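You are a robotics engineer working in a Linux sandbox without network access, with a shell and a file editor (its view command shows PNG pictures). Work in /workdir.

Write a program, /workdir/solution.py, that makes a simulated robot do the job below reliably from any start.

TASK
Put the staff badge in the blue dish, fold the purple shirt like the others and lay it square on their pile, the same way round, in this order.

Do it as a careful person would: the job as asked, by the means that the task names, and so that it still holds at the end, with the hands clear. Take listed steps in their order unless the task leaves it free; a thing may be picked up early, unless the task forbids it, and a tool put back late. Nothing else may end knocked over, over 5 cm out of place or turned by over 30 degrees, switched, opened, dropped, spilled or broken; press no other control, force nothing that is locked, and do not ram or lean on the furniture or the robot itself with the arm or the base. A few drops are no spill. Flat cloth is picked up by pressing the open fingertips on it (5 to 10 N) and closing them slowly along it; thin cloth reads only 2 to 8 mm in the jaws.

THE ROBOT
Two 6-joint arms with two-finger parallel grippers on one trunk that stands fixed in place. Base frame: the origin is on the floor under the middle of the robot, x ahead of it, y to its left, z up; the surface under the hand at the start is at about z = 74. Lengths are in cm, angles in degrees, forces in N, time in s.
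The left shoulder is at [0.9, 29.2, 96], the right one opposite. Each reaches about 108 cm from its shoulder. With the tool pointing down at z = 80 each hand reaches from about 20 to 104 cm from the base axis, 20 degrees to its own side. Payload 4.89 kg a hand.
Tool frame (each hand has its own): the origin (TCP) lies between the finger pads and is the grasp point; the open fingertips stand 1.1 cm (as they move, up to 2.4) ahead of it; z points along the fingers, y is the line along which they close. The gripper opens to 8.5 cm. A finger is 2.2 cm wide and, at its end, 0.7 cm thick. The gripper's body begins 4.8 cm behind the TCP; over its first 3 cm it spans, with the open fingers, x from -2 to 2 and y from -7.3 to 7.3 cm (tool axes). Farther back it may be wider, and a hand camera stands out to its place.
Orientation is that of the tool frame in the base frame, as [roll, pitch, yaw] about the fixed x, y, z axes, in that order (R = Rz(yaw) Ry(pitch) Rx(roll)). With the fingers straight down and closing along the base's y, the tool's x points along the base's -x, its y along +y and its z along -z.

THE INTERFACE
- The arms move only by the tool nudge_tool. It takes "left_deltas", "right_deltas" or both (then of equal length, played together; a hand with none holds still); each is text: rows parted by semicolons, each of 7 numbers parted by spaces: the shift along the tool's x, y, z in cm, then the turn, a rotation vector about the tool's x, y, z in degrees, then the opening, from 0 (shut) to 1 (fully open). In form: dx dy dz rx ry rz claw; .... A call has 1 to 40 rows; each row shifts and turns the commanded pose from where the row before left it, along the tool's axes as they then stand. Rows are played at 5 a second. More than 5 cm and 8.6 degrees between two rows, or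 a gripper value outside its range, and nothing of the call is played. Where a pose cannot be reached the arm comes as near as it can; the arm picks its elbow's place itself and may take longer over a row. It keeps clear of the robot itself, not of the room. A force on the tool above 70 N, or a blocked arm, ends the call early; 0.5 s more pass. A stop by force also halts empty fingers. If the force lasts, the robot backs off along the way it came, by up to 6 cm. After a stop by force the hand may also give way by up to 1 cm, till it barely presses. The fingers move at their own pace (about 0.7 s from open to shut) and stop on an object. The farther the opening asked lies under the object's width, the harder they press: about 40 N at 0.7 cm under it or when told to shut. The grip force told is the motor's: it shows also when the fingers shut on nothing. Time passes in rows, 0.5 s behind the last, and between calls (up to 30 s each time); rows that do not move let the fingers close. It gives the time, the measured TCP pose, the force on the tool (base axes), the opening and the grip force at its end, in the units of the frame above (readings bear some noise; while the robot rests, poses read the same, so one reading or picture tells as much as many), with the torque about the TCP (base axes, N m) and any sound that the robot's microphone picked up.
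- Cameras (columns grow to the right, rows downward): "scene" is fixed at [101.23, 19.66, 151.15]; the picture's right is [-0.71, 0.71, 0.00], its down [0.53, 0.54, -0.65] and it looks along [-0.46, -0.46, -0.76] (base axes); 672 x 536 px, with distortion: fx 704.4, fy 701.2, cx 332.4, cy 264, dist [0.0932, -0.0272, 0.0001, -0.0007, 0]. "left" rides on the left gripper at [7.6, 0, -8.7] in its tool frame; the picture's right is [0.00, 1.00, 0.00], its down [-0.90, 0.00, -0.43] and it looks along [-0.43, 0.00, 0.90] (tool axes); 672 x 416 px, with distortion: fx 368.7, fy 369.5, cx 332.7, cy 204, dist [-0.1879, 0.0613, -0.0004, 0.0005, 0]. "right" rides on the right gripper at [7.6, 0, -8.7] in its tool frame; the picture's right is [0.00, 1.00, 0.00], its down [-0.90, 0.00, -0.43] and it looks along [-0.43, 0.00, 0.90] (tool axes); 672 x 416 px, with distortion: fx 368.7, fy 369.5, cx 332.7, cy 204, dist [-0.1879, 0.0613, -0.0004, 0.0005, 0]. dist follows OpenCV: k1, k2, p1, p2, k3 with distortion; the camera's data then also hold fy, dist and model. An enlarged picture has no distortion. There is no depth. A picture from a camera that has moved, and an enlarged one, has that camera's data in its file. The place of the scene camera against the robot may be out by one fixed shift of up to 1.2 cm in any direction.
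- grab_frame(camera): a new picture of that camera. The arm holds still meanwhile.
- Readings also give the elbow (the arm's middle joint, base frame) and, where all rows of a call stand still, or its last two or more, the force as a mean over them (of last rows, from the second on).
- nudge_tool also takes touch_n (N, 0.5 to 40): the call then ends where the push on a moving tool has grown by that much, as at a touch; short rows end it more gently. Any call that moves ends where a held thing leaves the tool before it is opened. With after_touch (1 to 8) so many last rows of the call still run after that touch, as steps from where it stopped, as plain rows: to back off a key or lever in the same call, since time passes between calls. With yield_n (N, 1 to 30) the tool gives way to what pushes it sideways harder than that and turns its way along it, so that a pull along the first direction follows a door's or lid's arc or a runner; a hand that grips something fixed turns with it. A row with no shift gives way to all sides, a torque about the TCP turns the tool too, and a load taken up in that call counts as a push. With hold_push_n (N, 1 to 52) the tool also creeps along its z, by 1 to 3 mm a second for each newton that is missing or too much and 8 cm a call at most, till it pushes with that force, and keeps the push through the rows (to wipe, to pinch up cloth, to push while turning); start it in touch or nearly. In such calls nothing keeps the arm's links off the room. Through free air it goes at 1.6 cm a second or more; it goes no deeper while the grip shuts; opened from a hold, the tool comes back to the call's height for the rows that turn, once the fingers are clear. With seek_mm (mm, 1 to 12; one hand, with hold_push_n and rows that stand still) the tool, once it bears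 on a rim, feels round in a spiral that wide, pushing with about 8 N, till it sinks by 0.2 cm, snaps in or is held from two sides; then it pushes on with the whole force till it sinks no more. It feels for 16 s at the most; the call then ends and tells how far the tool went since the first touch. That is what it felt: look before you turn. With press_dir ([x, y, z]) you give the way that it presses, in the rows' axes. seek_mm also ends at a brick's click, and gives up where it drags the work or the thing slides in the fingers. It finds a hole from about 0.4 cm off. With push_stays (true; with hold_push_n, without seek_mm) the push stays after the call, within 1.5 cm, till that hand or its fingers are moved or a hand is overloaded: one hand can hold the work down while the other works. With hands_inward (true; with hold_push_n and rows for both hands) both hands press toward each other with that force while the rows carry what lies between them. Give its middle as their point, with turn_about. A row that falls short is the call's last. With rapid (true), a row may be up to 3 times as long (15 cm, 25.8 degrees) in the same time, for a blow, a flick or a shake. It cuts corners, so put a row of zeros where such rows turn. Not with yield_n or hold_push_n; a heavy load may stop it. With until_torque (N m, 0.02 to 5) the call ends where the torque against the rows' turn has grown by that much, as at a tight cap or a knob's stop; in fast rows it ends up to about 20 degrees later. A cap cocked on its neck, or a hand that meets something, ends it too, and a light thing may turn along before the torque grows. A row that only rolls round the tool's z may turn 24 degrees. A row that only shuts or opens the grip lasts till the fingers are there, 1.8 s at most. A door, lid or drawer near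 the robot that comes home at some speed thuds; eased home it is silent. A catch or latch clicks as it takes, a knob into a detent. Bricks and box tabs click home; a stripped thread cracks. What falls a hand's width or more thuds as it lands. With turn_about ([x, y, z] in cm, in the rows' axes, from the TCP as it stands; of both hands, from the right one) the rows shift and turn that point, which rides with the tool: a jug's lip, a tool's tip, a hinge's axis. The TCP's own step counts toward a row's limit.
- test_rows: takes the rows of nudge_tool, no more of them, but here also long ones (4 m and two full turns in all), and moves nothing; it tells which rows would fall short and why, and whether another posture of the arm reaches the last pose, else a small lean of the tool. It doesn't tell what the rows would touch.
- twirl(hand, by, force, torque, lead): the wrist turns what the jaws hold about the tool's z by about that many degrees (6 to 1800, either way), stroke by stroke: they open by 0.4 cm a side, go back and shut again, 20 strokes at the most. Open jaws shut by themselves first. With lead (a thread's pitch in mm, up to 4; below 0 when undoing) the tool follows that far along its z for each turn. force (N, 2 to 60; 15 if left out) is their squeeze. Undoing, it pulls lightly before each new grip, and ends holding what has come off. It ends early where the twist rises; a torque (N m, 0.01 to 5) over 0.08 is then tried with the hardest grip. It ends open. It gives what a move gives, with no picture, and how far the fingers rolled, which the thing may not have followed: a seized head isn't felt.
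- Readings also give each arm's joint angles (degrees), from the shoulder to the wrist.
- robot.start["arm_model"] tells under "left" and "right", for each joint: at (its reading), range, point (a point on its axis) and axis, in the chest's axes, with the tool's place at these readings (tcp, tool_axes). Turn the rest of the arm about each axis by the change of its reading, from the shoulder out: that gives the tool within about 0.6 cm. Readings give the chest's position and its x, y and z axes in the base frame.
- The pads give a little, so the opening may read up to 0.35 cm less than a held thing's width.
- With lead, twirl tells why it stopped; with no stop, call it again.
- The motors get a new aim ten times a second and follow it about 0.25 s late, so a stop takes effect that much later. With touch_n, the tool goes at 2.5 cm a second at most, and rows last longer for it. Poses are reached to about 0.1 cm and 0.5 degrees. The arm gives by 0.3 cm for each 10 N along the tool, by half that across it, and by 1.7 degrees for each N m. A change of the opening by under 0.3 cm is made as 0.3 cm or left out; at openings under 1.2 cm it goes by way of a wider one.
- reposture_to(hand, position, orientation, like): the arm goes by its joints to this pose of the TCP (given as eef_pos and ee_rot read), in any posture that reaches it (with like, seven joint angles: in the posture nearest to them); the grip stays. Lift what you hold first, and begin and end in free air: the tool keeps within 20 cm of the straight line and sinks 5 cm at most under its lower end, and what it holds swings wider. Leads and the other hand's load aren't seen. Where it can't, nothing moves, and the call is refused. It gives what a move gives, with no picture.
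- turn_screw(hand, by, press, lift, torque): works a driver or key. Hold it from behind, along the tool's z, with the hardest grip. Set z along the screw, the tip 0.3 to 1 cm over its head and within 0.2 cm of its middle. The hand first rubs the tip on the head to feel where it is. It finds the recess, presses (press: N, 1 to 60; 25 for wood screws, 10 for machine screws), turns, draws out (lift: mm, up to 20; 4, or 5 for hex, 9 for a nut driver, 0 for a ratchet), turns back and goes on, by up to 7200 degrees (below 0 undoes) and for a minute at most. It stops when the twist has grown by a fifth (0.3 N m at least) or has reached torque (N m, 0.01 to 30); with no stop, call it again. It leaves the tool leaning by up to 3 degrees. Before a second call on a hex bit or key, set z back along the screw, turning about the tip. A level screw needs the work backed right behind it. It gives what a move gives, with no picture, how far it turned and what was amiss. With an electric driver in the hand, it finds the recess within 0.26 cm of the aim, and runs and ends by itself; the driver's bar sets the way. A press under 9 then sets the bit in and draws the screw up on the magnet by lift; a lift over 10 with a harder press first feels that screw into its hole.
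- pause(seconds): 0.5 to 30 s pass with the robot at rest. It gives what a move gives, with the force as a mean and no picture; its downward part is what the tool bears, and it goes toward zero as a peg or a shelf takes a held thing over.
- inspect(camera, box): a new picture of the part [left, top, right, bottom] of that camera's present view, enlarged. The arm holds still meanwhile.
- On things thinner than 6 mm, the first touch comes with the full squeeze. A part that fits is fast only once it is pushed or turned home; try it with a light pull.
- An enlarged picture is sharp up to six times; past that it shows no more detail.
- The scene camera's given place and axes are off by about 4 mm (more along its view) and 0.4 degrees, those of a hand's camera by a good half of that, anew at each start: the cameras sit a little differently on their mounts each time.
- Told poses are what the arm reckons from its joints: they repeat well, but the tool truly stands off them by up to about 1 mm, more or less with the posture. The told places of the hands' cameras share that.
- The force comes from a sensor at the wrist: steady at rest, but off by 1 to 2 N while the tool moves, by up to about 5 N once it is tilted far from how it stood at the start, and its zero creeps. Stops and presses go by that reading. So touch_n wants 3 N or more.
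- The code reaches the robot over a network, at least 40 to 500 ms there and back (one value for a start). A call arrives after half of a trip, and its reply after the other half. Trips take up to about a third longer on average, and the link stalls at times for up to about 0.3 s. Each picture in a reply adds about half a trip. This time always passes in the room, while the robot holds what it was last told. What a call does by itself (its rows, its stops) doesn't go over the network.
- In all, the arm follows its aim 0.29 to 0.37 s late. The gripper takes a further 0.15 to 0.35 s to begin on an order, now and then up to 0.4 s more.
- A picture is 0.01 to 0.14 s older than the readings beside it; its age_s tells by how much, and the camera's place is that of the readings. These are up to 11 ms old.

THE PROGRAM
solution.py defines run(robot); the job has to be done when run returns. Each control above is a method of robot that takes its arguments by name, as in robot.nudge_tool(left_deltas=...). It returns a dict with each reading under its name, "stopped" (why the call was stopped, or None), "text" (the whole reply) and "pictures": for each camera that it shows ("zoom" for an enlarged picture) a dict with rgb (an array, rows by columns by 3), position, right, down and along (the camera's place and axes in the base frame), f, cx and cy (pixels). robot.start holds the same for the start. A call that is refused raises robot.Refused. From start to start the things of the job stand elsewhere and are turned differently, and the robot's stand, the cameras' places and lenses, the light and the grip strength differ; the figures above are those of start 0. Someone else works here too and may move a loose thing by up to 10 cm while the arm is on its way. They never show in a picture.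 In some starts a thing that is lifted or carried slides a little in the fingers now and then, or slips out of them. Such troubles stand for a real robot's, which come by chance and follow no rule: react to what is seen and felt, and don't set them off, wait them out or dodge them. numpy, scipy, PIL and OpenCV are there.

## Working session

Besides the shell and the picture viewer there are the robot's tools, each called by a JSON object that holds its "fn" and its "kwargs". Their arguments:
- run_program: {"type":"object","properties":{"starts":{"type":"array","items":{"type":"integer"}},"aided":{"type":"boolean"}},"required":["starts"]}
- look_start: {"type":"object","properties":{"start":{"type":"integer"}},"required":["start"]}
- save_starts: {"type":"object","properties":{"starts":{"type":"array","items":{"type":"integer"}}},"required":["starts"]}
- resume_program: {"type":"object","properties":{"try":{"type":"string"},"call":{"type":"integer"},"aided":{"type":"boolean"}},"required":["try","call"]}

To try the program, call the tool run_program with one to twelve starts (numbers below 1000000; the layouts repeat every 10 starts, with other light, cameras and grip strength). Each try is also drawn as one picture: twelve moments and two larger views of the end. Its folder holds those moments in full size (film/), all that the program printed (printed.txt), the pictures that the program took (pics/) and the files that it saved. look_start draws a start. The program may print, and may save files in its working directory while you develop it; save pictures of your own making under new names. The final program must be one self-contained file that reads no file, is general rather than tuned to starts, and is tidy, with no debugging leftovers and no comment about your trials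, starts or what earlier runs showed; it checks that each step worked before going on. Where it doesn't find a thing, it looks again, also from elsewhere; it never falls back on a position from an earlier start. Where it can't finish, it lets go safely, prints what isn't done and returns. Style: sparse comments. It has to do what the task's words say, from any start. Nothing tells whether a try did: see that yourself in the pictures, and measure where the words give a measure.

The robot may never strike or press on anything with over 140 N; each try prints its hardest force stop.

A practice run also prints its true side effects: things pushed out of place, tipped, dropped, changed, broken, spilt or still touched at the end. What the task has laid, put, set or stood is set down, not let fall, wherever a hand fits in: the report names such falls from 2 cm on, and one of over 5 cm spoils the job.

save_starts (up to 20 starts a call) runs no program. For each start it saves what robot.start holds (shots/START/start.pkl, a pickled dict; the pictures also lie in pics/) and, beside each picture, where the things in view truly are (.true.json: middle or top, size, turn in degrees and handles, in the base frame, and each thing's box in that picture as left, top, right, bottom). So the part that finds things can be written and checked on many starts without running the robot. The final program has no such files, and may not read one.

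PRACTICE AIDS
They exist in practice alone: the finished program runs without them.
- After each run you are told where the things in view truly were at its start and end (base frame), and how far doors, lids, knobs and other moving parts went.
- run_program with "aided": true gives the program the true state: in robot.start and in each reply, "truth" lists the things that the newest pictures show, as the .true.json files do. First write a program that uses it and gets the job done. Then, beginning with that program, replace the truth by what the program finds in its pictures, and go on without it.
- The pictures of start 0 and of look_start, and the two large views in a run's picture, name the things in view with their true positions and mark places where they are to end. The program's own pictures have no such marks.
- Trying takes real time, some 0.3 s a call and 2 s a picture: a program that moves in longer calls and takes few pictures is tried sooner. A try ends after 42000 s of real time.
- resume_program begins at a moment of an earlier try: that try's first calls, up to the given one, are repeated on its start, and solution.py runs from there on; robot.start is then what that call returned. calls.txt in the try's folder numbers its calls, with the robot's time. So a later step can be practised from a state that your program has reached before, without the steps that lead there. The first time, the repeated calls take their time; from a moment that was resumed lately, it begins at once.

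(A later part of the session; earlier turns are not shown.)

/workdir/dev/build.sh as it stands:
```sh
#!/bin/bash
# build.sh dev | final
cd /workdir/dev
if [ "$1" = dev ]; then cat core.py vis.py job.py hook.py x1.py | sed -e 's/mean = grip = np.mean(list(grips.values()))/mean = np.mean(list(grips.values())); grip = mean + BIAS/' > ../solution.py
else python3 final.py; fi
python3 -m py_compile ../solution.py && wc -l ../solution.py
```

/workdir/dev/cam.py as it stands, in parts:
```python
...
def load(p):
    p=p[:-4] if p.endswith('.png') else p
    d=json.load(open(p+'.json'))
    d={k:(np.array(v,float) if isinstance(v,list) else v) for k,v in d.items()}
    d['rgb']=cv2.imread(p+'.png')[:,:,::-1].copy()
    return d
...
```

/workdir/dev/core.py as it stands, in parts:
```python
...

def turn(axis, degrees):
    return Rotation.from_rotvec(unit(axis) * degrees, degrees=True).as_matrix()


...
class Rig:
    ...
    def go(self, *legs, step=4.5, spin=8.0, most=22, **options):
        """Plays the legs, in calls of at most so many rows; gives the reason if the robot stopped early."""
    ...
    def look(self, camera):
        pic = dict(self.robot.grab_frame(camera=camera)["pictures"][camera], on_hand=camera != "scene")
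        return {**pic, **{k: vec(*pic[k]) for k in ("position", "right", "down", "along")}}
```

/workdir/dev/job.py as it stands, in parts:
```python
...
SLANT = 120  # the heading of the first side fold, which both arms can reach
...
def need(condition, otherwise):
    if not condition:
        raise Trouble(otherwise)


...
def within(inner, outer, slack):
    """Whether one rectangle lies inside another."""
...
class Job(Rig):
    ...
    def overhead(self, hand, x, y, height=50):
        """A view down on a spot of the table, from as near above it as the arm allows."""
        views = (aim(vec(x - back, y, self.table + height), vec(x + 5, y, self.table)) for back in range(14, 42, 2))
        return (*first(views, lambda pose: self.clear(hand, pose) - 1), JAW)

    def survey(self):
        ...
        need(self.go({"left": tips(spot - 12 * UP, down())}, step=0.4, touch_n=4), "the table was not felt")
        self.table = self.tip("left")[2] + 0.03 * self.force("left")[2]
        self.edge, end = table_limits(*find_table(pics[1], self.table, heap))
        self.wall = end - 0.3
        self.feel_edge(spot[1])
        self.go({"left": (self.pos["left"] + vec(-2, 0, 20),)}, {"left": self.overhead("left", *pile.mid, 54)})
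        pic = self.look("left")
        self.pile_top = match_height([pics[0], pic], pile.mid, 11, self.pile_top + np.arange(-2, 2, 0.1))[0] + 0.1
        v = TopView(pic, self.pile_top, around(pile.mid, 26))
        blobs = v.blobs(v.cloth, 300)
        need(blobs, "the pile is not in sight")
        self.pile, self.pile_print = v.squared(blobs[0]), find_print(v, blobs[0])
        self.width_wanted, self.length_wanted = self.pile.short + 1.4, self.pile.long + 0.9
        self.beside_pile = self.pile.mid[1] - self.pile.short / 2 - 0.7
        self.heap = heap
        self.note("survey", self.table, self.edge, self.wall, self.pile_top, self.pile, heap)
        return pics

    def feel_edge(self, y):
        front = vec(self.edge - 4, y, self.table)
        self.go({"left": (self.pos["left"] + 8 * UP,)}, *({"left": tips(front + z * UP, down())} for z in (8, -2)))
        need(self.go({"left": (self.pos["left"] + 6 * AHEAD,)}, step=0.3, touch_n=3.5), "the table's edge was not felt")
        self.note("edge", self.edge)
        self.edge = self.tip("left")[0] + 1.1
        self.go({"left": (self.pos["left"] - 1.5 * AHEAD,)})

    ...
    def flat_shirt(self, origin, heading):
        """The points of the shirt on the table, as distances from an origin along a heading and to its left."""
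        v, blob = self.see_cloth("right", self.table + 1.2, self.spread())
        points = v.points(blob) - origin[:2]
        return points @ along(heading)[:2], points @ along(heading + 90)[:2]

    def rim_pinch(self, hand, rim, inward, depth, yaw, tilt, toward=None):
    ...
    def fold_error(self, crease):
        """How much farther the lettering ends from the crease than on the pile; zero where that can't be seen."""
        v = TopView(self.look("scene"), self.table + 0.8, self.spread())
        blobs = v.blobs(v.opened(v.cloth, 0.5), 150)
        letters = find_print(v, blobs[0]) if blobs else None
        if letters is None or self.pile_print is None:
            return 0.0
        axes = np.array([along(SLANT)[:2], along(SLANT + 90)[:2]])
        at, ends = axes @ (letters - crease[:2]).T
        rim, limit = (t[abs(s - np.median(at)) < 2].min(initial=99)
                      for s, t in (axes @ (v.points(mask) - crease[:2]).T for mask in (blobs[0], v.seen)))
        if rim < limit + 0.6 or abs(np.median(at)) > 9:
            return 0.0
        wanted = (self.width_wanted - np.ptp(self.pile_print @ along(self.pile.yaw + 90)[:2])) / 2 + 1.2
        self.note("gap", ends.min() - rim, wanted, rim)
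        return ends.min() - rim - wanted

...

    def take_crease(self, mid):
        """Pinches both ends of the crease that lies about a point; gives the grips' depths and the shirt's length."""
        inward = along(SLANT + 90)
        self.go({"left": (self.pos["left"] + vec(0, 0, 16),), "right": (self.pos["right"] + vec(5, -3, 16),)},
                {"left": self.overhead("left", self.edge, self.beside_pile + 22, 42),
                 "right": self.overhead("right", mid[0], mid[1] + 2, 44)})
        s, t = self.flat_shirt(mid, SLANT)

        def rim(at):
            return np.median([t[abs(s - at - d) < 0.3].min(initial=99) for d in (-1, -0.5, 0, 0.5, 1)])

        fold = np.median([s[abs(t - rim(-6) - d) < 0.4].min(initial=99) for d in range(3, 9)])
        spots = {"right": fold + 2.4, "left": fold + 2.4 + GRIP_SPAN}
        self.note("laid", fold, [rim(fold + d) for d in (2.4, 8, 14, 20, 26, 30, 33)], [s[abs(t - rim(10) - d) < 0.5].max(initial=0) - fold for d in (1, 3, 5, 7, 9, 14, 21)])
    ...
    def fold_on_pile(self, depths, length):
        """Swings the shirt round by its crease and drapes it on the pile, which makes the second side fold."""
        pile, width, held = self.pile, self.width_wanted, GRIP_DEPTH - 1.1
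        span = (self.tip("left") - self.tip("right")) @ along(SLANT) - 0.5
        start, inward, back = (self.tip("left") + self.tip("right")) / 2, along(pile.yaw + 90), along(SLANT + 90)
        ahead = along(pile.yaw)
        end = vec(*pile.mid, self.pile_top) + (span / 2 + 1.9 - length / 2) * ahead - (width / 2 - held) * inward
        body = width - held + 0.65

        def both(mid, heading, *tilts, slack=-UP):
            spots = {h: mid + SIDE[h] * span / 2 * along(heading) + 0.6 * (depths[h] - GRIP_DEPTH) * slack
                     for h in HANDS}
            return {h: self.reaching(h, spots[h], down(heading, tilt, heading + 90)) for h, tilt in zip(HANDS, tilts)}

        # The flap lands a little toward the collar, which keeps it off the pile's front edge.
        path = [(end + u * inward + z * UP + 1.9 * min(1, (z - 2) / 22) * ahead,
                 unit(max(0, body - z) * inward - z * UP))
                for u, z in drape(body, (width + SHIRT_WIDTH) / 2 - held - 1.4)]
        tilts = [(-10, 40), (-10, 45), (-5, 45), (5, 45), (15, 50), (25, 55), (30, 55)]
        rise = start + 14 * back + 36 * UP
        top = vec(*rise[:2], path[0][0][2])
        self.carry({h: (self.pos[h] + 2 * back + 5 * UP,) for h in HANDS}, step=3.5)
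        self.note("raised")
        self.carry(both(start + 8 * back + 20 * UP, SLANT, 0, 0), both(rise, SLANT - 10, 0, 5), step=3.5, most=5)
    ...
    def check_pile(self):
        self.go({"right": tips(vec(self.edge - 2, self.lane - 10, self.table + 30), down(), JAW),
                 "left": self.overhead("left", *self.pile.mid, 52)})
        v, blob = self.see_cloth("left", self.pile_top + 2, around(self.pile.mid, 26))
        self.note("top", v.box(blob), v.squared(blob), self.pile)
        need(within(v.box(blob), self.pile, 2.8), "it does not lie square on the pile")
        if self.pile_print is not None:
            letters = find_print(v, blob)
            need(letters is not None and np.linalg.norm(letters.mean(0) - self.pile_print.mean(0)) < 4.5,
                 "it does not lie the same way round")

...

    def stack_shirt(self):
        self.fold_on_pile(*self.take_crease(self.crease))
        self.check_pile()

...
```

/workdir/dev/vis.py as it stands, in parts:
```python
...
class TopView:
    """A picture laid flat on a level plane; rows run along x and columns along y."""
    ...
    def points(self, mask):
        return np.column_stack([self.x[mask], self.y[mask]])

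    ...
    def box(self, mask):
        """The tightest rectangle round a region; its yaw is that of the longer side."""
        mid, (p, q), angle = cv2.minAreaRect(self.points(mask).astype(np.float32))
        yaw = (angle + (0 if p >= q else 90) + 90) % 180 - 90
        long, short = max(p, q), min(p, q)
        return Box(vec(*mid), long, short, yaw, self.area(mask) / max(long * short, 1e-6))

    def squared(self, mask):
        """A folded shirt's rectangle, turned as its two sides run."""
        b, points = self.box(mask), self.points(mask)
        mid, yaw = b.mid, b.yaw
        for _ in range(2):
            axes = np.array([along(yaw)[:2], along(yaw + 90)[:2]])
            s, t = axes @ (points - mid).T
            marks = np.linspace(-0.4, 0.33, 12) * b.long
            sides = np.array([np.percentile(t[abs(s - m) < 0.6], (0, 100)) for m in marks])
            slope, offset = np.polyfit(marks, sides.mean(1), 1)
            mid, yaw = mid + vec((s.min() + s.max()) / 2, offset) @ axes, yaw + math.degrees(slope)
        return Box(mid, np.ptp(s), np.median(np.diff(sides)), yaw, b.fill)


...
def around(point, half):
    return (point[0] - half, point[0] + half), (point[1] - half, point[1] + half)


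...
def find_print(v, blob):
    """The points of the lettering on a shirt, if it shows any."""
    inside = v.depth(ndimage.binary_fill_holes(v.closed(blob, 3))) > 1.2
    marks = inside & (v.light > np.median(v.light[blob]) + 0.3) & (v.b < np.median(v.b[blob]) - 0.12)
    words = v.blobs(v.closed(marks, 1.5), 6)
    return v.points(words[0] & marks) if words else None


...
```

View /workdir/tmp/m.png

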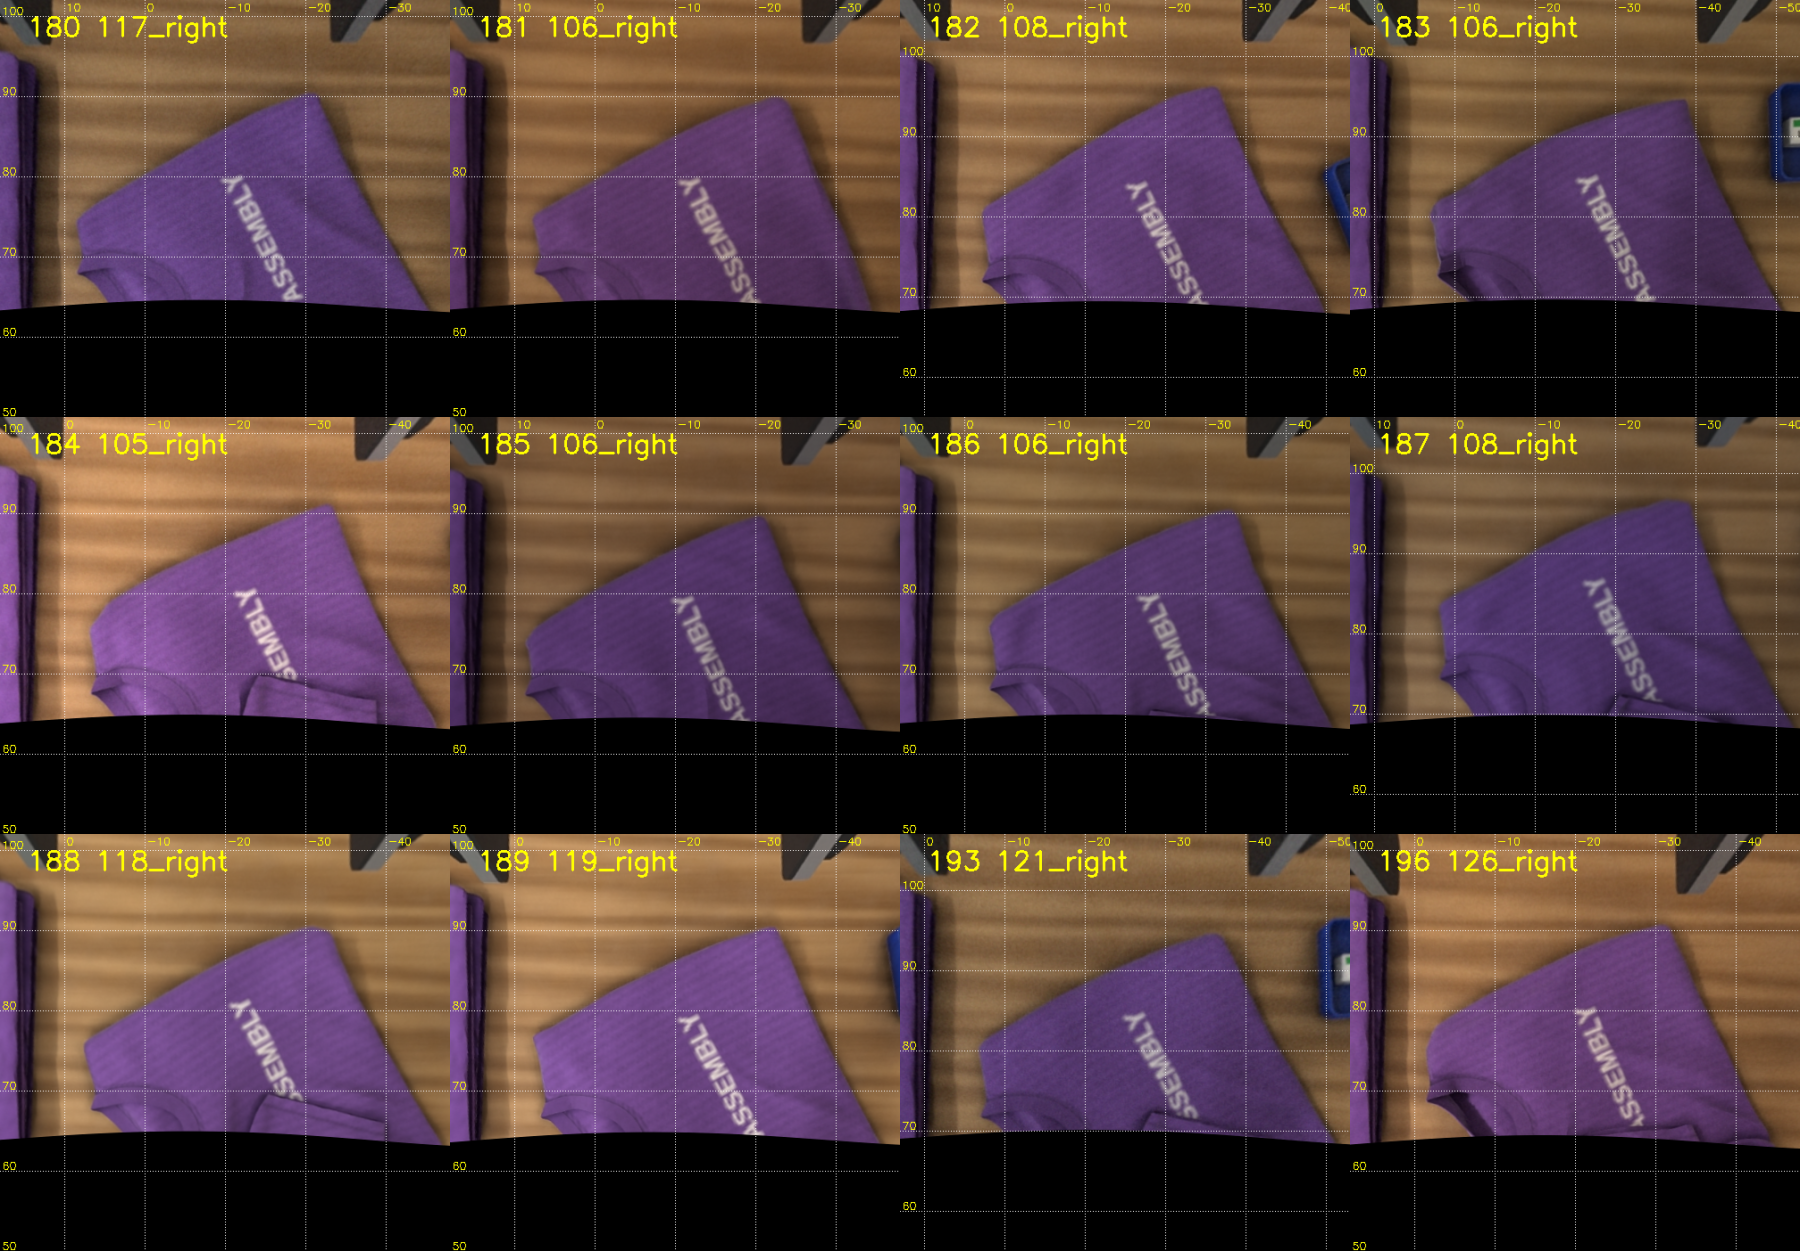

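```bash
cd /workdir/dev; python3 - <<'E'
import numpy as np, itertools
R=np.load('../tmp/h4.npy'); names='n px pL pyaw sh f4 f6 f8 c2 c4 c8 c14 c20 rm rb xr neck mid'.split()
D=dict(zip(names,R.T)); D['new']=(D['n']>=180)*1.; D['l3']=(D['n']%10==3)*1.
print('neck',D['neck'][:12].mean(),D['neck'][12:].mean(),D['neck'][12:].std(),'mid',D['mid'][:12].mean(),D['mid'][12:].mean(),D['mid'][12:].std())
for tgt in ('neck','mid'):
    y=D[tgt]-D['xr']; res=[]
    for k in (0,1,2,3):
        for c in itertools.combinations('px sh f4 f6 f8 c2 c14 c20 rm rb l3 pyaw'.split(),k):
            X=np.c_[tuple([np.ones(len(y)),D['new']]+[D[a]-D[a].mean() for a in c])]
            H=X@np.linalg.pinv(X); e=(y-H@y)/(1-np.diag(H))
            res.append((e.std(),c,np.linalg.pinv(X)@y))
    print(tgt,'none %.2f'%res[0][0])
    for k in (1,2,3):
        for e,c,w in sorted([r for r in res if len(r[1])==k],key=lambda r:r[0])[:3]: print('  %.2f'%e,c,np.round(w,2))
E
tail -32 ../runs/029_start183/calls.txt | paste -sd' '; tail -32 ../runs/029_start193/calls.txt | paste -sd' '
```

```text
neck 17.55 17.200000000000003 0.9433981132056604 mid -1.0583333333333333 -1.3833333333333335 0.63879226322456
neck none 0.95
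  0.80 ('f4',) [33.14  0.42  0.64]
  0.82 ('sh',) [33.13  0.45  0.71]
  0.82 ('f8',) [33.47 -0.24  0.57]
  0.79 ('sh', 'f8') [33.31  0.08  0.48  0.37]
  0.79 ('px', 'f8') [ 3.336e+01 -2.000e-02  1.360e+00  4.900e-01]
  0.80 ('f4', 'f8') [33.29  0.12  0.44  0.3 ]
  0.77 ('px', 'f8', 'c14') [33.29  0.12  1.39  0.48  1.15]
  0.77 ('px', 'f8', 'c20') [33.27  0.17  1.34  0.44  0.74]
  0.79 ('px', 'sh', 'f8') [33.24  0.22  1.18  0.4   0.34]
mid none 0.67
  0.56 ('f8',) [14.81 -0.1   0.43]
  0.64 ('f6',) [14.6   0.32  0.26]
  0.64 ('sh',) [14.58  0.35  0.37]
  0.56 ('f8', 'rb') [14.77 -0.03  0.41  0.24]
  0.57 ('px', 'f8') [1.475e+01 1.000e-02 7.000e-01 3.900e-01]
  0.58 ('f8', 'pyaw') [14.8  -0.09  0.43 -0.12]
  0.53 ('f8', 'rm', 'rb') [14.8  -0.09  0.37 -1.29  1.06]
  0.54 ('px', 'c20', 'rb') [14.41  0.7   1.21  0.99  0.56]
  0.55 ('px', 'f8', 'rb') [14.69  0.13  0.87  0.35  0.29]
88 179.4 s nudge_tool 89 180.5 s nudge_tool 90 182.0 s nudge_tool 91 183.7 s nudge_tool 92 186.1 s nudge_tool 93 187.6 s nudge_tool 94 189.3 s nudge_tool 95 190.4 s nudge_tool 96 191.6 s nudge_tool 97 193.3 s nudge_tool 98 194.8 s nudge_tool 99 196.3 s nudge_tool 100 198.0 s nudge_tool 101 199.7 s nudge_tool 102 201.4 s nudge_tool 103 203.9 s nudge_tool 104 205.9 s nudge_tool 105 207.8 s nudge_tool 106 209.6 s nudge_tool 107 211.3 s nudge_tool 108 213.1 s nudge_tool 109 214.8 s nudge_tool 110 217.4 s nudge_tool 111 218.4 s nudge_tool 112 221.0 s nudge_tool 113 222.5 s nudge_tool 114 224.0 s nudge_tool 115 226.1 s nudge_tool 116 226.2 s grab_frame 117 227.8 s nudge_tool 118 229.6 s nudge_tool 119 230.7 s nudge_tool
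99 240.3 s nudge_tool 100 243.9 s nudge_tool 101 246.3 s nudge_tool 102 248.5 s nudge_tool 103 250.0 s nudge_tool 104 251.8 s nudge_tool 105 253.8 s nudge_tool 106 256.5 s nudge_tool 107 258.5 s nudge_tool 108 260.7 s nudge_tool 109 262.2 s nudge_tool 110 263.7 s nudge_tool 111 266.6 s nudge_tool 112 268.6 s nudge_tool 113 270.4 s nudge_tool 114 272.5 s nudge_tool 115 275.4 s nudge_tool 116 277.4 s nudge_tool 117 279.5 s nudge_tool 118 281.6 s nudge_tool 119 283.7 s nudge_tool 120 285.8 s nudge_tool 121 288.8 s nudge_tool 122 291.7 s nudge_tool 123 294.0 s nudge_tool 124 297.0 s nudge_tool 125 298.6 s nudge_tool 126 300.7 s nudge_tool 127 302.7 s nudge_tool 128 305.4 s nudge_tool 129 308.8 s nudge_tool 130 309.3 s grab_frame
```

View /workdir/runs/029_start183/film.png

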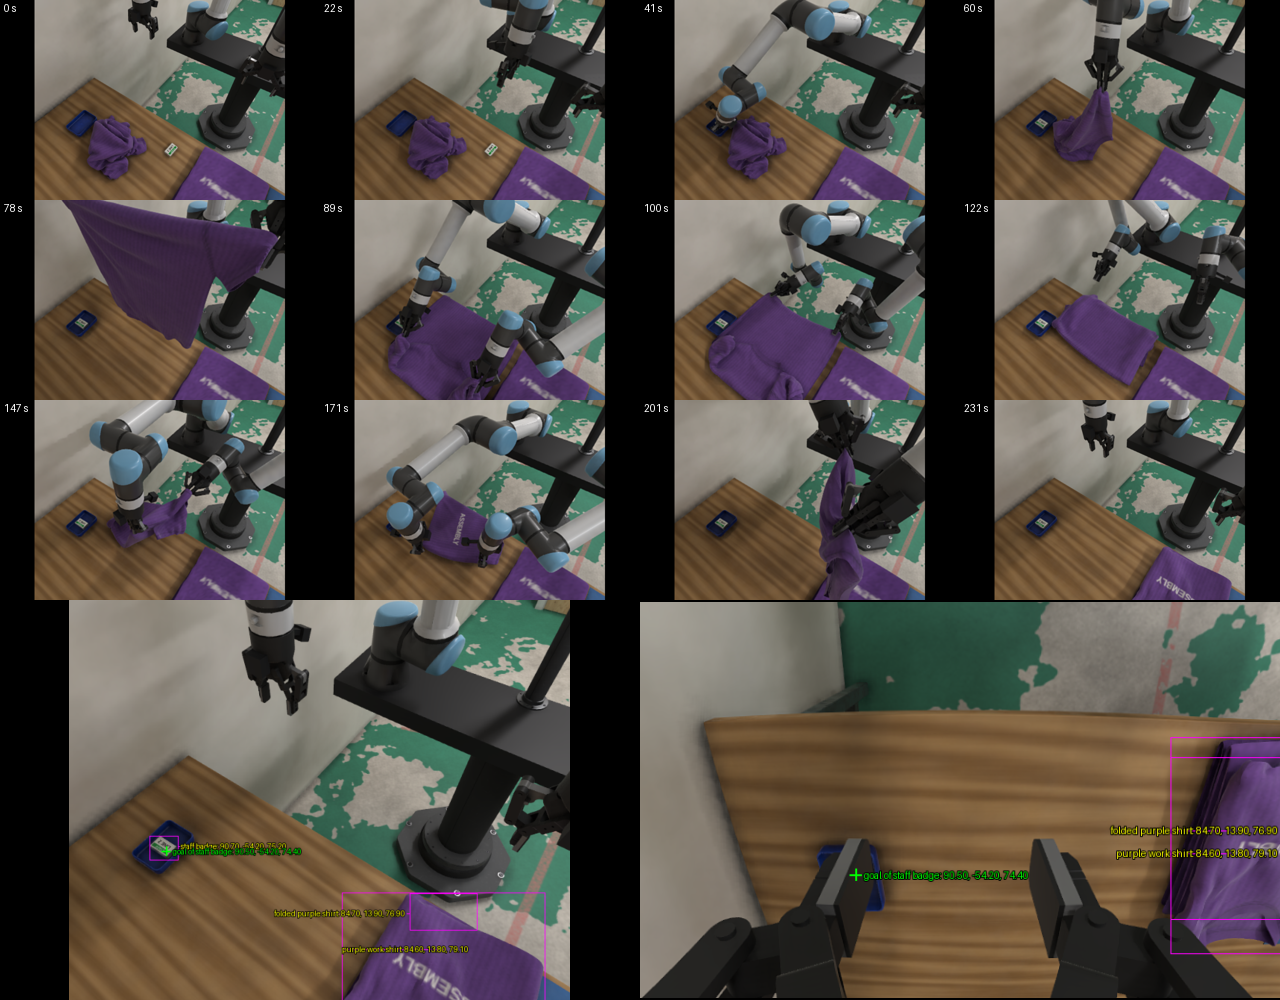

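```bash
cd /workdir/dev; cp core.py core_v029.py; cp vis.py vis_v029.py; python3 - <<'E'
def edit(path,*pairs):
    s=open(path).read()
    for a,b in pairs:
        assert s.count(a)==1,(a,s.count(a))
        s=s.replace(a,b)
    open(path,'w').write(s)
edit('core.py',("def turn(axis, degrees):",'''def offsets(points, origin, heading):
    """How far level points lie from an origin, along a heading and to its left."""
    return np.array([along(heading)[:2], along(heading + 90)[:2]]) @ (points - origin[:2]).T


def turn(axis, degrees):'''))
edit('vis.py',('''            axes = np.array([along(yaw)[:2], along(yaw + 90)[:2]])
            s, t = axes @ (points - mid).T
''','''            s, t = offsets(points, mid, yaw)
'''),('''            mid, yaw = mid + vec((s.min() + s.max()) / 2, offset) @ axes, yaw + math.degrees(slope)
''','''            mid = mid + ((s.min() + s.max()) / 2 * along(yaw) + offset * along(yaw + 90))[:2]
            yaw += math.degrees(slope)
'''))
edit('job.py',
('''        v = TopView(pic, self.pile_top, around(pile.mid, 26))
        blobs = v.blobs(v.cloth, 300)
        need(blobs, "the pile is not in sight")
        self.pile, self.pile_print = v.squared(blobs[0]), find_print(v, blobs[0])
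''','''        self.pile, self.pile_print = self.see_pile(pic, pile.mid)
'''),
('''    def feel_edge(self, y):''','''    def see_pile(self, pic, mid):
        """The pile's rectangle and its lettering."""
        v = TopView(pic, self.pile_top, around(mid, 30))
        blobs = v.blobs(v.cloth, 300)
        need(blobs, "the pile is not in sight")
        return v.squared(blobs[0]), find_print(v, blobs[0])

    def feel_edge(self, y):'''),
('''        points = v.points(blob) - origin[:2]
        return points @ along(heading)[:2], points @ along(heading + 90)[:2]
''','''        return offsets(v.points(blob), origin, heading)
'''),
('''        axes = np.array([along(SLANT)[:2], along(SLANT + 90)[:2]])
        at, ends = axes @ (letters - crease[:2]).T
''','''        at, ends = offsets(letters, crease, SLANT)
'''),
('''(axes @ (v.points(mask) - crease[:2]).T for mask''','''(offsets(v.points(mask), crease, SLANT) for mask'''),
('''    def take_crease(self, mid):''','''    def follow_pile(self):
        """Looks at the pile again, which may have been moved meanwhile."""
        self.go({"left": (self.pos["left"] + vec(0, 0, 16),), "right": (self.pos["right"] + vec(5, -3, 16),)},
                {"left": self.overhead("left", *self.pile.mid, 54)})
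        pile, letters = self.see_pile(self.look("left"), self.pile.mid)
        if abs(pile.long - self.pile.long) + abs(pile.short - self.pile.short) < 1.5:
            self.pile, self.pile_print = pile, letters

    def take_crease(self, mid):'''),
('''        self.go({"left": (self.pos["left"] + vec(0, 0, 16),), "right": (self.pos["right"] + vec(5, -3, 16),)},
                {"left": self.overhead("left", self.edge, self.beside_pile + 22, 42),
''','''        self.go({"left": self.overhead("left", self.edge, self.beside_pile + 22, 42),
'''),
('''    def stack_shirt(self):
''','''    def stack_shirt(self):
        self.follow_pile()
'''),
('''        need(within(v.box(blob), self.pile, 2.8), "it does not lie square on the pile")
''','''        s, t = np.abs(offsets(v.points(blob), self.pile.mid, self.pile.yaw)).max(1)
        need(max(s - self.pile.long / 2, t - self.pile.short / 2) < 2.5, "it does not lie square on the pile")
'''),
("(span / 2 + 1.9 - length / 2) * ahead","(span / 2 + 1.6 - length / 2) * ahead"),
("1.9 * min(1, (z - 2) / 22) * ahead","2.1 * min(1, (z - 2) / 22) * ahead"),
)
E
./build.sh final; cat > h5.py <<'E'
import sys,glob,re,types
from cam import *
def mod(p):
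    G={}; exec(open(p).read(),G); return G
N,O=mod('/workdir/solution.py'),mod('solution_v029.py')
vec,along=N['vec'],N['along']
OFF={0:(0,0),1:(0,0),5:(0,0),2:(5,-5),7:(5,-5),3:(5,-15),4:(0,-10),6:(0,-10),8:(0,-10),9:(0,-10)}
def L(f):
    p=load(f); p['on_hand']='scene' not in f; return p
for d in sorted(glob.glob('../runs/02[89]_start*')):
    n=int(d.split('start')[1]); o=np.array(OFF[n%10]); c=np.array([79.7,28.9])+o
    ls,rs,ss=(sorted(glob.glob(d+'/pics/*_%s.png'%k)) for k in ('left','right','scene'))
    early=[f for f in ls if int(f.split('/')[-1][:3])<20]; p0,p1=L(early[-2]),L(early[-1])
    top=N['match_height']([p0,p1],c,11,np.arange(75,79.5,.1))[0]+.1
    v=O['TopView'](p1,top,O['around'](c,26)); old=v.squared(v.blobs(v.cloth,300)[0])
    out=[]
    for G in (N,O):
        j=G['Job'].__new__(G['Job']); j.pile_top=top; j.table=74; j.edge=59.95+o[0]
        j.pile,j.pile_print=N['Job'].see_pile(j,p1,c)
        j.width_wanted=j.pile.short+1.4; j.beside_pile=j.pile.mid[1]-j.pile.short/2-.7; j.lane=j.beside_pile-28
        j.go=lambda *a,**k:None; j.wall=-59
        j.look=lambda cam:L({'left':ls,'right':rs,'scene':ss}[cam][-1])
        crease=vec(j.edge+18,j.beside_pile-12.5,74)-11.9*along(120)
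        s,t=j.flat_shirt(crease,120)
        try: j.check_pile(); r='ok'
        except G['Trouble'] as e: r='NO'
        out.append('%.2f %.2f %.2f %s'%(j.fold_error(crease),s.min(),t.min(),r))
    print(n,'pile diff %.2f %.2f %.2f'%(np.abs(old.mid-j.pile.mid).max(),old.yaw-j.pile.yaw,old.long-j.pile.long),' | '.join(out))
E
python3 h5.py
```

```text
1165 ../solution.py
160 pile diff 0.00 0.00 0.00 -1.53 -15.75 -1.76 ok | -1.53 -15.75 -1.76 ok
161 pile diff 0.00 0.00 0.00 -1.67 -14.33 -1.50 ok | -1.67 -14.33 -1.50 ok
162 pile diff 0.00 0.00 0.00 -1.54 -15.22 -1.17 ok | -1.54 -15.22 -1.17 ok
163 pile diff 0.00 0.00 0.00 -0.27 -14.35 -1.39 ok | -0.27 -14.35 -1.39 ok
164 pile diff 0.00 0.00 0.00 0.08 -16.03 -2.06 ok | 0.08 -16.03 -2.06 ok
165 pile diff 0.00 0.00 0.00 -1.18 -16.03 -0.11 ok | -1.18 -16.03 -0.11 ok
166 pile diff 0.00 0.00 0.00 -1.30 -15.94 -1.40 NO | -1.30 -15.94 -1.40 NO
167 pile diff 0.00 0.00 0.00 0.09 -16.19 -1.88 NO | 0.09 -16.19 -1.88 NO
168 pile diff 0.00 0.00 0.00 -0.64 -16.71 -1.89 ok | -0.64 -16.71 -1.89 ok
169 pile diff 0.00 0.00 0.00 -1.75 -16.81 -2.57 ok | -1.75 -16.81 -2.57 ok
172 pile diff 0.00 0.00 0.00 -0.73 -16.43 -1.73 ok | -0.73 -16.43 -1.73 ok
175 pile diff 0.00 0.00 0.00 -1.33 -15.68 -0.69 ok | -1.33 -15.68 -0.69 ok
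180 pile diff 0.00 0.00 0.00 -0.64 -14.67 -1.32 ok | -0.64 -14.67 -1.32 ok
181 pile diff 0.00 0.00 0.00 -1.01 -16.58 -0.54 ok | -1.01 -16.58 -0.54 ok
182 pile diff 0.00 0.00 0.00 0.58 -15.29 -2.01 NO | 0.58 -15.29 -2.01 NO
183 pile diff 0.00 0.00 0.00 0.69 -16.03 -2.15 NO | 0.69 -16.03 -2.15 NO
184 pile diff 0.00 0.00 0.00 0.39 -16.78 -2.31 ok | 0.39 -16.78 -2.31 ok
185 pile diff 0.00 0.00 0.00 -0.03 -14.29 -1.17 ok | -0.03 -14.29 -1.17 ok
186 pile diff 0.00 0.00 0.00 0.01 -16.71 -1.73 ok | 0.01 -16.71 -1.73 ok
187 pile diff 0.00 0.00 0.00 0.13 -18.02 -3.27 ok | 0.13 -18.02 -3.27 ok
188 pile diff 0.00 0.00 0.00 -1.08 -16.18 -1.39 ok | -1.08 -16.18 -1.39 ok
189 pile diff 0.00 0.00 0.00 0.66 -15.88 -1.99 ok | 0.66 -15.88 -1.99 ok
193 pile diff 0.00 0.00 0.00 -0.07 -14.94 -1.59 ok | -0.07 -14.94 -1.59 ok
196 pile diff 0.00 0.00 0.00 2.10 -15.13 -3.12 ok | 2.10 -15.13 -3.12 ok
```

```bash
cd /workdir/dev; ls -la | head -100; cat build.sh; cat chk5.py; cat chk6.py
```

```text
total 1132
drwxr-xr-x 2 agent agent  4096 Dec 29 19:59 .
drwxr-xr-x 9 agent agent  4096 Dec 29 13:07 ..
-rw-r--r-- 1 agent agent  2128 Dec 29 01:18 an.py
-rw-r--r-- 1 agent agent  5630 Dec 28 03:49 base.py
-rwxr-xr-x 1 agent agent   334 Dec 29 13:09 build.sh
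-rw-r--r-- 1 agent agent  1425 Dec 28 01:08 cam.py
-rw-r--r-- 1 agent agent   504 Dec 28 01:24 chk.py
-rw-r--r-- 1 agent agent   496 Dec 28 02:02 chk4.py
-rw-r--r-- 1 agent agent  2917 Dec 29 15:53 chk5.py
-rw-r--r-- 1 agent agent  1966 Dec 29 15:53 chk6.py
-rw-r--r-- 1 agent agent  7793 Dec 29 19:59 core.py
-rw-r--r-- 1 agent agent  7290 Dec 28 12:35 core_v019.py
-rw-r--r-- 1 agent agent  7438 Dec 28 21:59 core_v022.py
-rw-r--r-- 1 agent agent  7413 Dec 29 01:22 core_v024.py
-rw-r--r-- 1 agent agent  7576 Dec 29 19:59 core_v029.py
-rw-r--r-- 1 agent agent   777 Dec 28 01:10 dbg.py
-rw-r--r-- 1 agent agent  1091 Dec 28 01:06 e1.py
-rw-r--r-- 1 agent agent   738 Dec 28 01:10 e2.py
-rw-r--r-- 1 agent agent  3172 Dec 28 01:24 e3.py
-rw-r--r-- 1 agent agent 10153 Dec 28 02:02 e4.py
-rw-r--r-- 1 agent agent   722 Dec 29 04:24 f1.py
-rw-r--r-- 1 agent agent  2381 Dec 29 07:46 f2.py
-rw-r--r-- 1 agent agent  1051 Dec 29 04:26 f3.py
-rw-r--r-- 1 agent agent   700 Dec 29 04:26 f4.py
-rw-r--r-- 1 agent agent   999 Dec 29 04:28 f5.py
-rw-r--r-- 1 agent agent   427 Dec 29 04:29 f6.py
-rw-r--r-- 1 agent agent  1719 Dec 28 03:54 fake.py
-rw-r--r-- 1 agent agent   535 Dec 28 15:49 fin.py
-rw-r--r-- 1 agent agent   589 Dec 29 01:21 final.py
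-rw-r--r-- 1 agent agent  1372 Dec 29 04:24 ft.py
-rw-r--r-- 1 agent agent   437 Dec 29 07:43 g1.py
-rw-r--r-- 1 agent agent   754 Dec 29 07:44 g2.py
-rw-r--r-- 1 agent agent  1022 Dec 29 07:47 g3.py
-rw-r--r-- 1 agent agent   460 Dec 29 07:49 g4.py
-rw-r--r-- 1 agent agent  1342 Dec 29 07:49 g5.py
-rw-r--r-- 1 agent agent  1688 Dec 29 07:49 g6.py
-rw-r--r-- 1 agent agent   809 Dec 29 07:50 g7.py
-rw-r--r-- 1 agent agent  1974 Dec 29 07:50 g8.py
-rw-r--r-- 1 agent agent  1086 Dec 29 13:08 h1.py
-rw-r--r-- 1 agent agent  1840 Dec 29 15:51 h2.py
-rw-r--r-- 1 agent agent   862 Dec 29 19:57 h3.py
-rw-r--r-- 1 agent agent  2593 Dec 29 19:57 h4.py
-rw-r--r-- 1 agent agent  1605 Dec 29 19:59 h5.py
-rw-r--r-- 1 agent agent  5546 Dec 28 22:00 hook.py
-rw-r--r-- 1 agent agent  5625 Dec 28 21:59 hook_v022.py
-rw-r--r-- 1 agent agent 39235 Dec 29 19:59 job.py
-rw-r--r-- 1 agent agent 23547 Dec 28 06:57 job_v015.py
-rw-r--r-- 1 agent agent 27143 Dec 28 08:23 job_v017.py
-rw-r--r-- 1 agent agent 27934 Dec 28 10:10 job_v018.py
-rw-r--r-- 1 agent agent 29769 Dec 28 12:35 job_v019.py
-rw-r--r-- 1 agent agent 31111 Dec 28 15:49 job_v020.py
-rw-r--r-- 1 agent agent 32615 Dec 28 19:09 job_v021.py
-rw-r--r-- 1 agent agent 33452 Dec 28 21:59 job_v022.py
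-rw-r--r-- 1 agent agent 36613 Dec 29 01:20 job_v023.py
-rw-r--r-- 1 agent agent 37105 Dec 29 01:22 job_v024.py
-rw-r--r-- 1 agent agent 37373 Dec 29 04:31 job_v025pre.py
-rw-r--r-- 1 agent agent 37425 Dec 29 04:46 job_v026.py
-rw-r--r-- 1 agent agent 38532 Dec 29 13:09 job_v027.py
-rw-r--r-- 1 agent agent 38720 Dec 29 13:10 job_v028.py
-rw-r--r-- 1 agent agent 38720 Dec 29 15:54 job_v029.py
-rw-r--r-- 1 agent agent  2153 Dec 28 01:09 kin.py
-rw-r--r-- 1 agent agent   379 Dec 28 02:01 mk.py
-rw-r--r-- 1 agent agent   373 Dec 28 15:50 mm.py
-rw-r--r-- 1 agent agent   746 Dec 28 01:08 mont.py
-rw-r--r-- 1 agent agent   435 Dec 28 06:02 ov.py
-rw-r--r-- 1 agent agent   368 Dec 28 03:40 s1.py
-rw-r--r-- 1 agent agent 55495 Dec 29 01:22 solution_v024.py
-rw-r--r-- 1 agent agent 63206 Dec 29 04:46 solution_v026dev.py
-rw-r--r-- 1 agent agent 57824 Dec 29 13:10 solution_v028.py
-rw-r--r-- 1 agent agent 57824 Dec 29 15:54 solution_v029.py
-rw-r--r-- 1 agent agent   694 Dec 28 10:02 st.py
-rw-r--r-- 1 agent agent   836 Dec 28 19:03 st2.py
-rw-r--r-- 1 agent agent  1339 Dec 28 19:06 sv.py
-rw-r--r-- 1 agent agent  1506 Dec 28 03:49 t1.py
-rw-r--r-- 1 agent agent  1942 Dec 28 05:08 t2.py
-rw-r--r-- 1 agent agent   574 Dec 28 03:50 t3.py
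-rw-r--r-- 1 agent agent   720 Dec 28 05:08 tb.py
-rw-r--r-- 1 agent agent   806 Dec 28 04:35 th.py
-rw-r--r-- 1 agent agent   955 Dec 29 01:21 tp.py
-rw-r--r-- 1 agent agent   566 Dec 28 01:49 up.py
-rw-r--r-- 1 agent agent 12831 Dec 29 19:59 vis.py
-rw-r--r-- 1 agent agent 11260 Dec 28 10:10 vis_v018.py
-rw-r--r-- 1 agent agent 11972 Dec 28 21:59 vis_v022.py
-rw-r--r-- 1 agent agent 12269 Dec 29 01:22 vis_v024.py
-rw-r--r-- 1 agent agent 12863 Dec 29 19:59 vis_v029.py
-rw-r--r-- 1 agent agent   597 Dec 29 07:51 x1.py
-rw-r--r-- 1 agent agent  1203 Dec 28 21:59 x1_v022.py
-rw-r--r-- 1 agent agent   249 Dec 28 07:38 x2.py
#!/bin/bash
# build.sh dev | final
cd /workdir/dev
if [ "$1" = dev ]; then cat core.py vis.py job.py hook.py x1.py | sed -e 's/mean = grip = np.mean(list(grips.values()))/mean = np.mean(list(grips.values())); grip = mean + BIAS/' > ../solution.py
else python3 final.py; fi
python3 -m py_compile ../solution.py && wc -l ../solution.py
import sys, glob, numpy as np, io, contextlib
from fake import Fake
G={}; exec(open('/workdir/solution.py').read(),G); globals().update({k:v for k,v in G.items() if k!='load'})
show=[int(a) for a in sys.argv[1:] if a[0]!='-']
for num in (show or list(G['VARIANT'])):
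    n=num%10; G['NUM']=num; G['THIN']=dict(left=.2,right=.2)
    f=Fake(n); o=f.off
    class T(Dev):
        check=True
        def survey(s):
            s.table=74; s.edge=59.9+o[0]; s.wall=-58.5+o[1]; s.pile_top=77.2; s.pile=Box(vec(78.95,28.9)+o,35.1,27.25,1.4,.9); s.heap=vec(84.8,-19.6)+o
            s.width_wanted, s.length_wanted = s.pile.short + 1.4, s.pile.long + 1.2
            s.beside_pile = s.pile.mid[1] - s.pile.short / 2 - 0.7
            s.go({h:s.lookout(h) for h in HANDS}); f.floor=3.4; return [1]
        def pick_shirt(s):
            f.floor=.3
            s.go({"right": (s.pos["right"] + vec(0, 6, 6),)},{"right": s.overhead("right", s.heap[0] - 3, max(s.heap[1] + 8, s.wall + 26))})
            s.go({"left": s.watch(30)})
            return s.pinch({"right": (vec(77.9,-9.0)+o, down(0,12))})
        def hem_corners(s,hands):
            Dev.hem_corners(s,hands); s.k=getattr(s,'k',0)+1
            return {h:(s.lane+SIDE[h]*20,4.5 if s.k>1 else 7.5) for h in hands}
        def save(s): pass
        def fold_error(s,c):
            s.fe=getattr(s,'fe',0)+1; return (-6,9,0)[s.fe-1]
        def see_cloth(s,*a): raise Trouble("nothing")
        def flat_shirt(s,origin,heading):
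            if heading==0: S,T=np.meshgrid(np.arange(-26,.3,.25),np.arange(-24,24.3,.25))
            else: S,T=np.meshgrid(np.arange(-14.4,21,.25),np.arange(0,30,.25))
            return S.ravel(),T.ravel()
        def overhang(s,pic,y): return max(4,7.3-0.6*(y-s.lane-14))
        def note(s,*a):
            Dev.note(s,*a); print('      q', *(fmt(posture(h,s.pos[h],s.rot[h])[0]) +' z'+fmt(s.rot[h][:,2]*10)+' y'+fmt(s.rot[h][:,1]*10) for h in HANDS))
    b,d=f.things['staff badge'],f.things['dish']
    B=Box(vec(*b['centre'][:2]),5.6,3.4,b['yaw'],1); D=Box(vec(*d['top'][:2]),12,9,(d['yaw']+180)%180-90,1)
    def fb(pic,z,box,plain=False):
        if abs(z-75.3)<.01: return B._replace(mid=D.mid,yaw=D.yaw+90)
        return B if z<76 else None
    G['find_badge']=fb; G['find_dish']=lambda *a:D
    G['hanging_ends']=lambda *a:[End(vec(64,-15,100),5,-80),End(vec(74,-4,107),5,(-68,-92)[n%2])]
    class SV(SideView):
        def __init__(s,pic,spot,heading=None,heights=(60,175)):
            SideView.__init__(s,pic,spot,heading,heights)
            if heights[1]-heights[0]<5: s.cloth[:]=True
    G['SideView']=SV
    G['Dev']=T; G['may_hang']=lambda *a:True; G['BIAS']=0
    buf=io.StringIO()
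    with contextlib.redirect_stdout(buf): G['run'](f)
    L=buf.getvalue().split('\n')
    print(num,round(f.t),); print('\n'.join(l for l in L if 'WARN' in l or 'TROUBLE' in l))
    if show: print('\n'.join(l[:170] for l in L[-44:]))
import numpy as np, sys
from fake import Fake
G={}; exec(open('/workdir/solution.py').read(),G); globals().update(G)
for n in (0,3):
    G={}; exec(open('/workdir/solution.py').read(),G); J=G['Job']; Box=G['Box']; End=G['End']
    f=Fake(n); o=f.off; f.Refused=getattr(f,'Refused',KeyError)
    class T(J):
        def survey(s):
            s.table=74; s.edge=59.9+o[0]; s.wall=-58.5+o[1]; s.pile_top=77.2; s.pile=Box(vec(78.95,28.9)+o,35.1,27.25,1.4,.9); s.heap=vec(84.8,-19.6)+o
            s.width_wanted, s.length_wanted = s.pile.short + 1.4, s.pile.long + 1.2; s.pile_print=None
            s.beside_pile = s.pile.mid[1] - s.pile.short / 2 - 0.7
            s.go({h:s.lookout(h) for h in HANDS}); f.floor=3.4; return [1]
        def pick_shirt(s):
            f.floor=.6
            s.go({"left": s.watch(30)})
            return s.pinch({"right": (vec(77.9,-9.0)+o, down(0,12))})
        def hem_corners(s,hands):
            J.hem_corners(s,hands); return {h:(s.lane+SIDE[h]*20,4.5) for h in hands}
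        def fold_error(s,c):
            s.fe=getattr(s,'fe',0)+1; print('err', J.fold_error(s,c)); return (2.5,3.3,-2.5,3)[s.fe-1]
        def flat_shirt(s,origin,heading):
            if heading==0: S,T=np.meshgrid(np.arange(-26,.3,.25),np.arange(-24,24.3,.25))
            else: S,T=np.meshgrid(np.arange(-14.4,21,.25),np.arange(0,30,.25))
            return S.ravel(),T.ravel()
        def overhang(s,pic,y): return max(4,7.3-0.6*(y-s.lane-14))
    b,d=f.things['staff badge'],f.things['dish']
    B=Box(vec(*b['centre'][:2]),5.6,3.4,b['yaw'],1); D=Box(vec(*d['top'][:2]),12,9,(d['yaw']+180)%180-90,1)
    def fb(pic,z,box,plain=False):
        if abs(z-75.3)<.01: return B._replace(mid=D.mid,yaw=D.yaw+90)
        return B if z<76 else None
    G['find_badge']=fb; G['find_dish']=lambda *a:D
    G['hanging_ends']=lambda *a:[End(vec(64,-15,100),5,-80),End(vec(74,-4,107),5,-70)]
    G['may_hang']=lambda *a:True; G['Job']=T
    G['run'](f); print(n,f.t)
```

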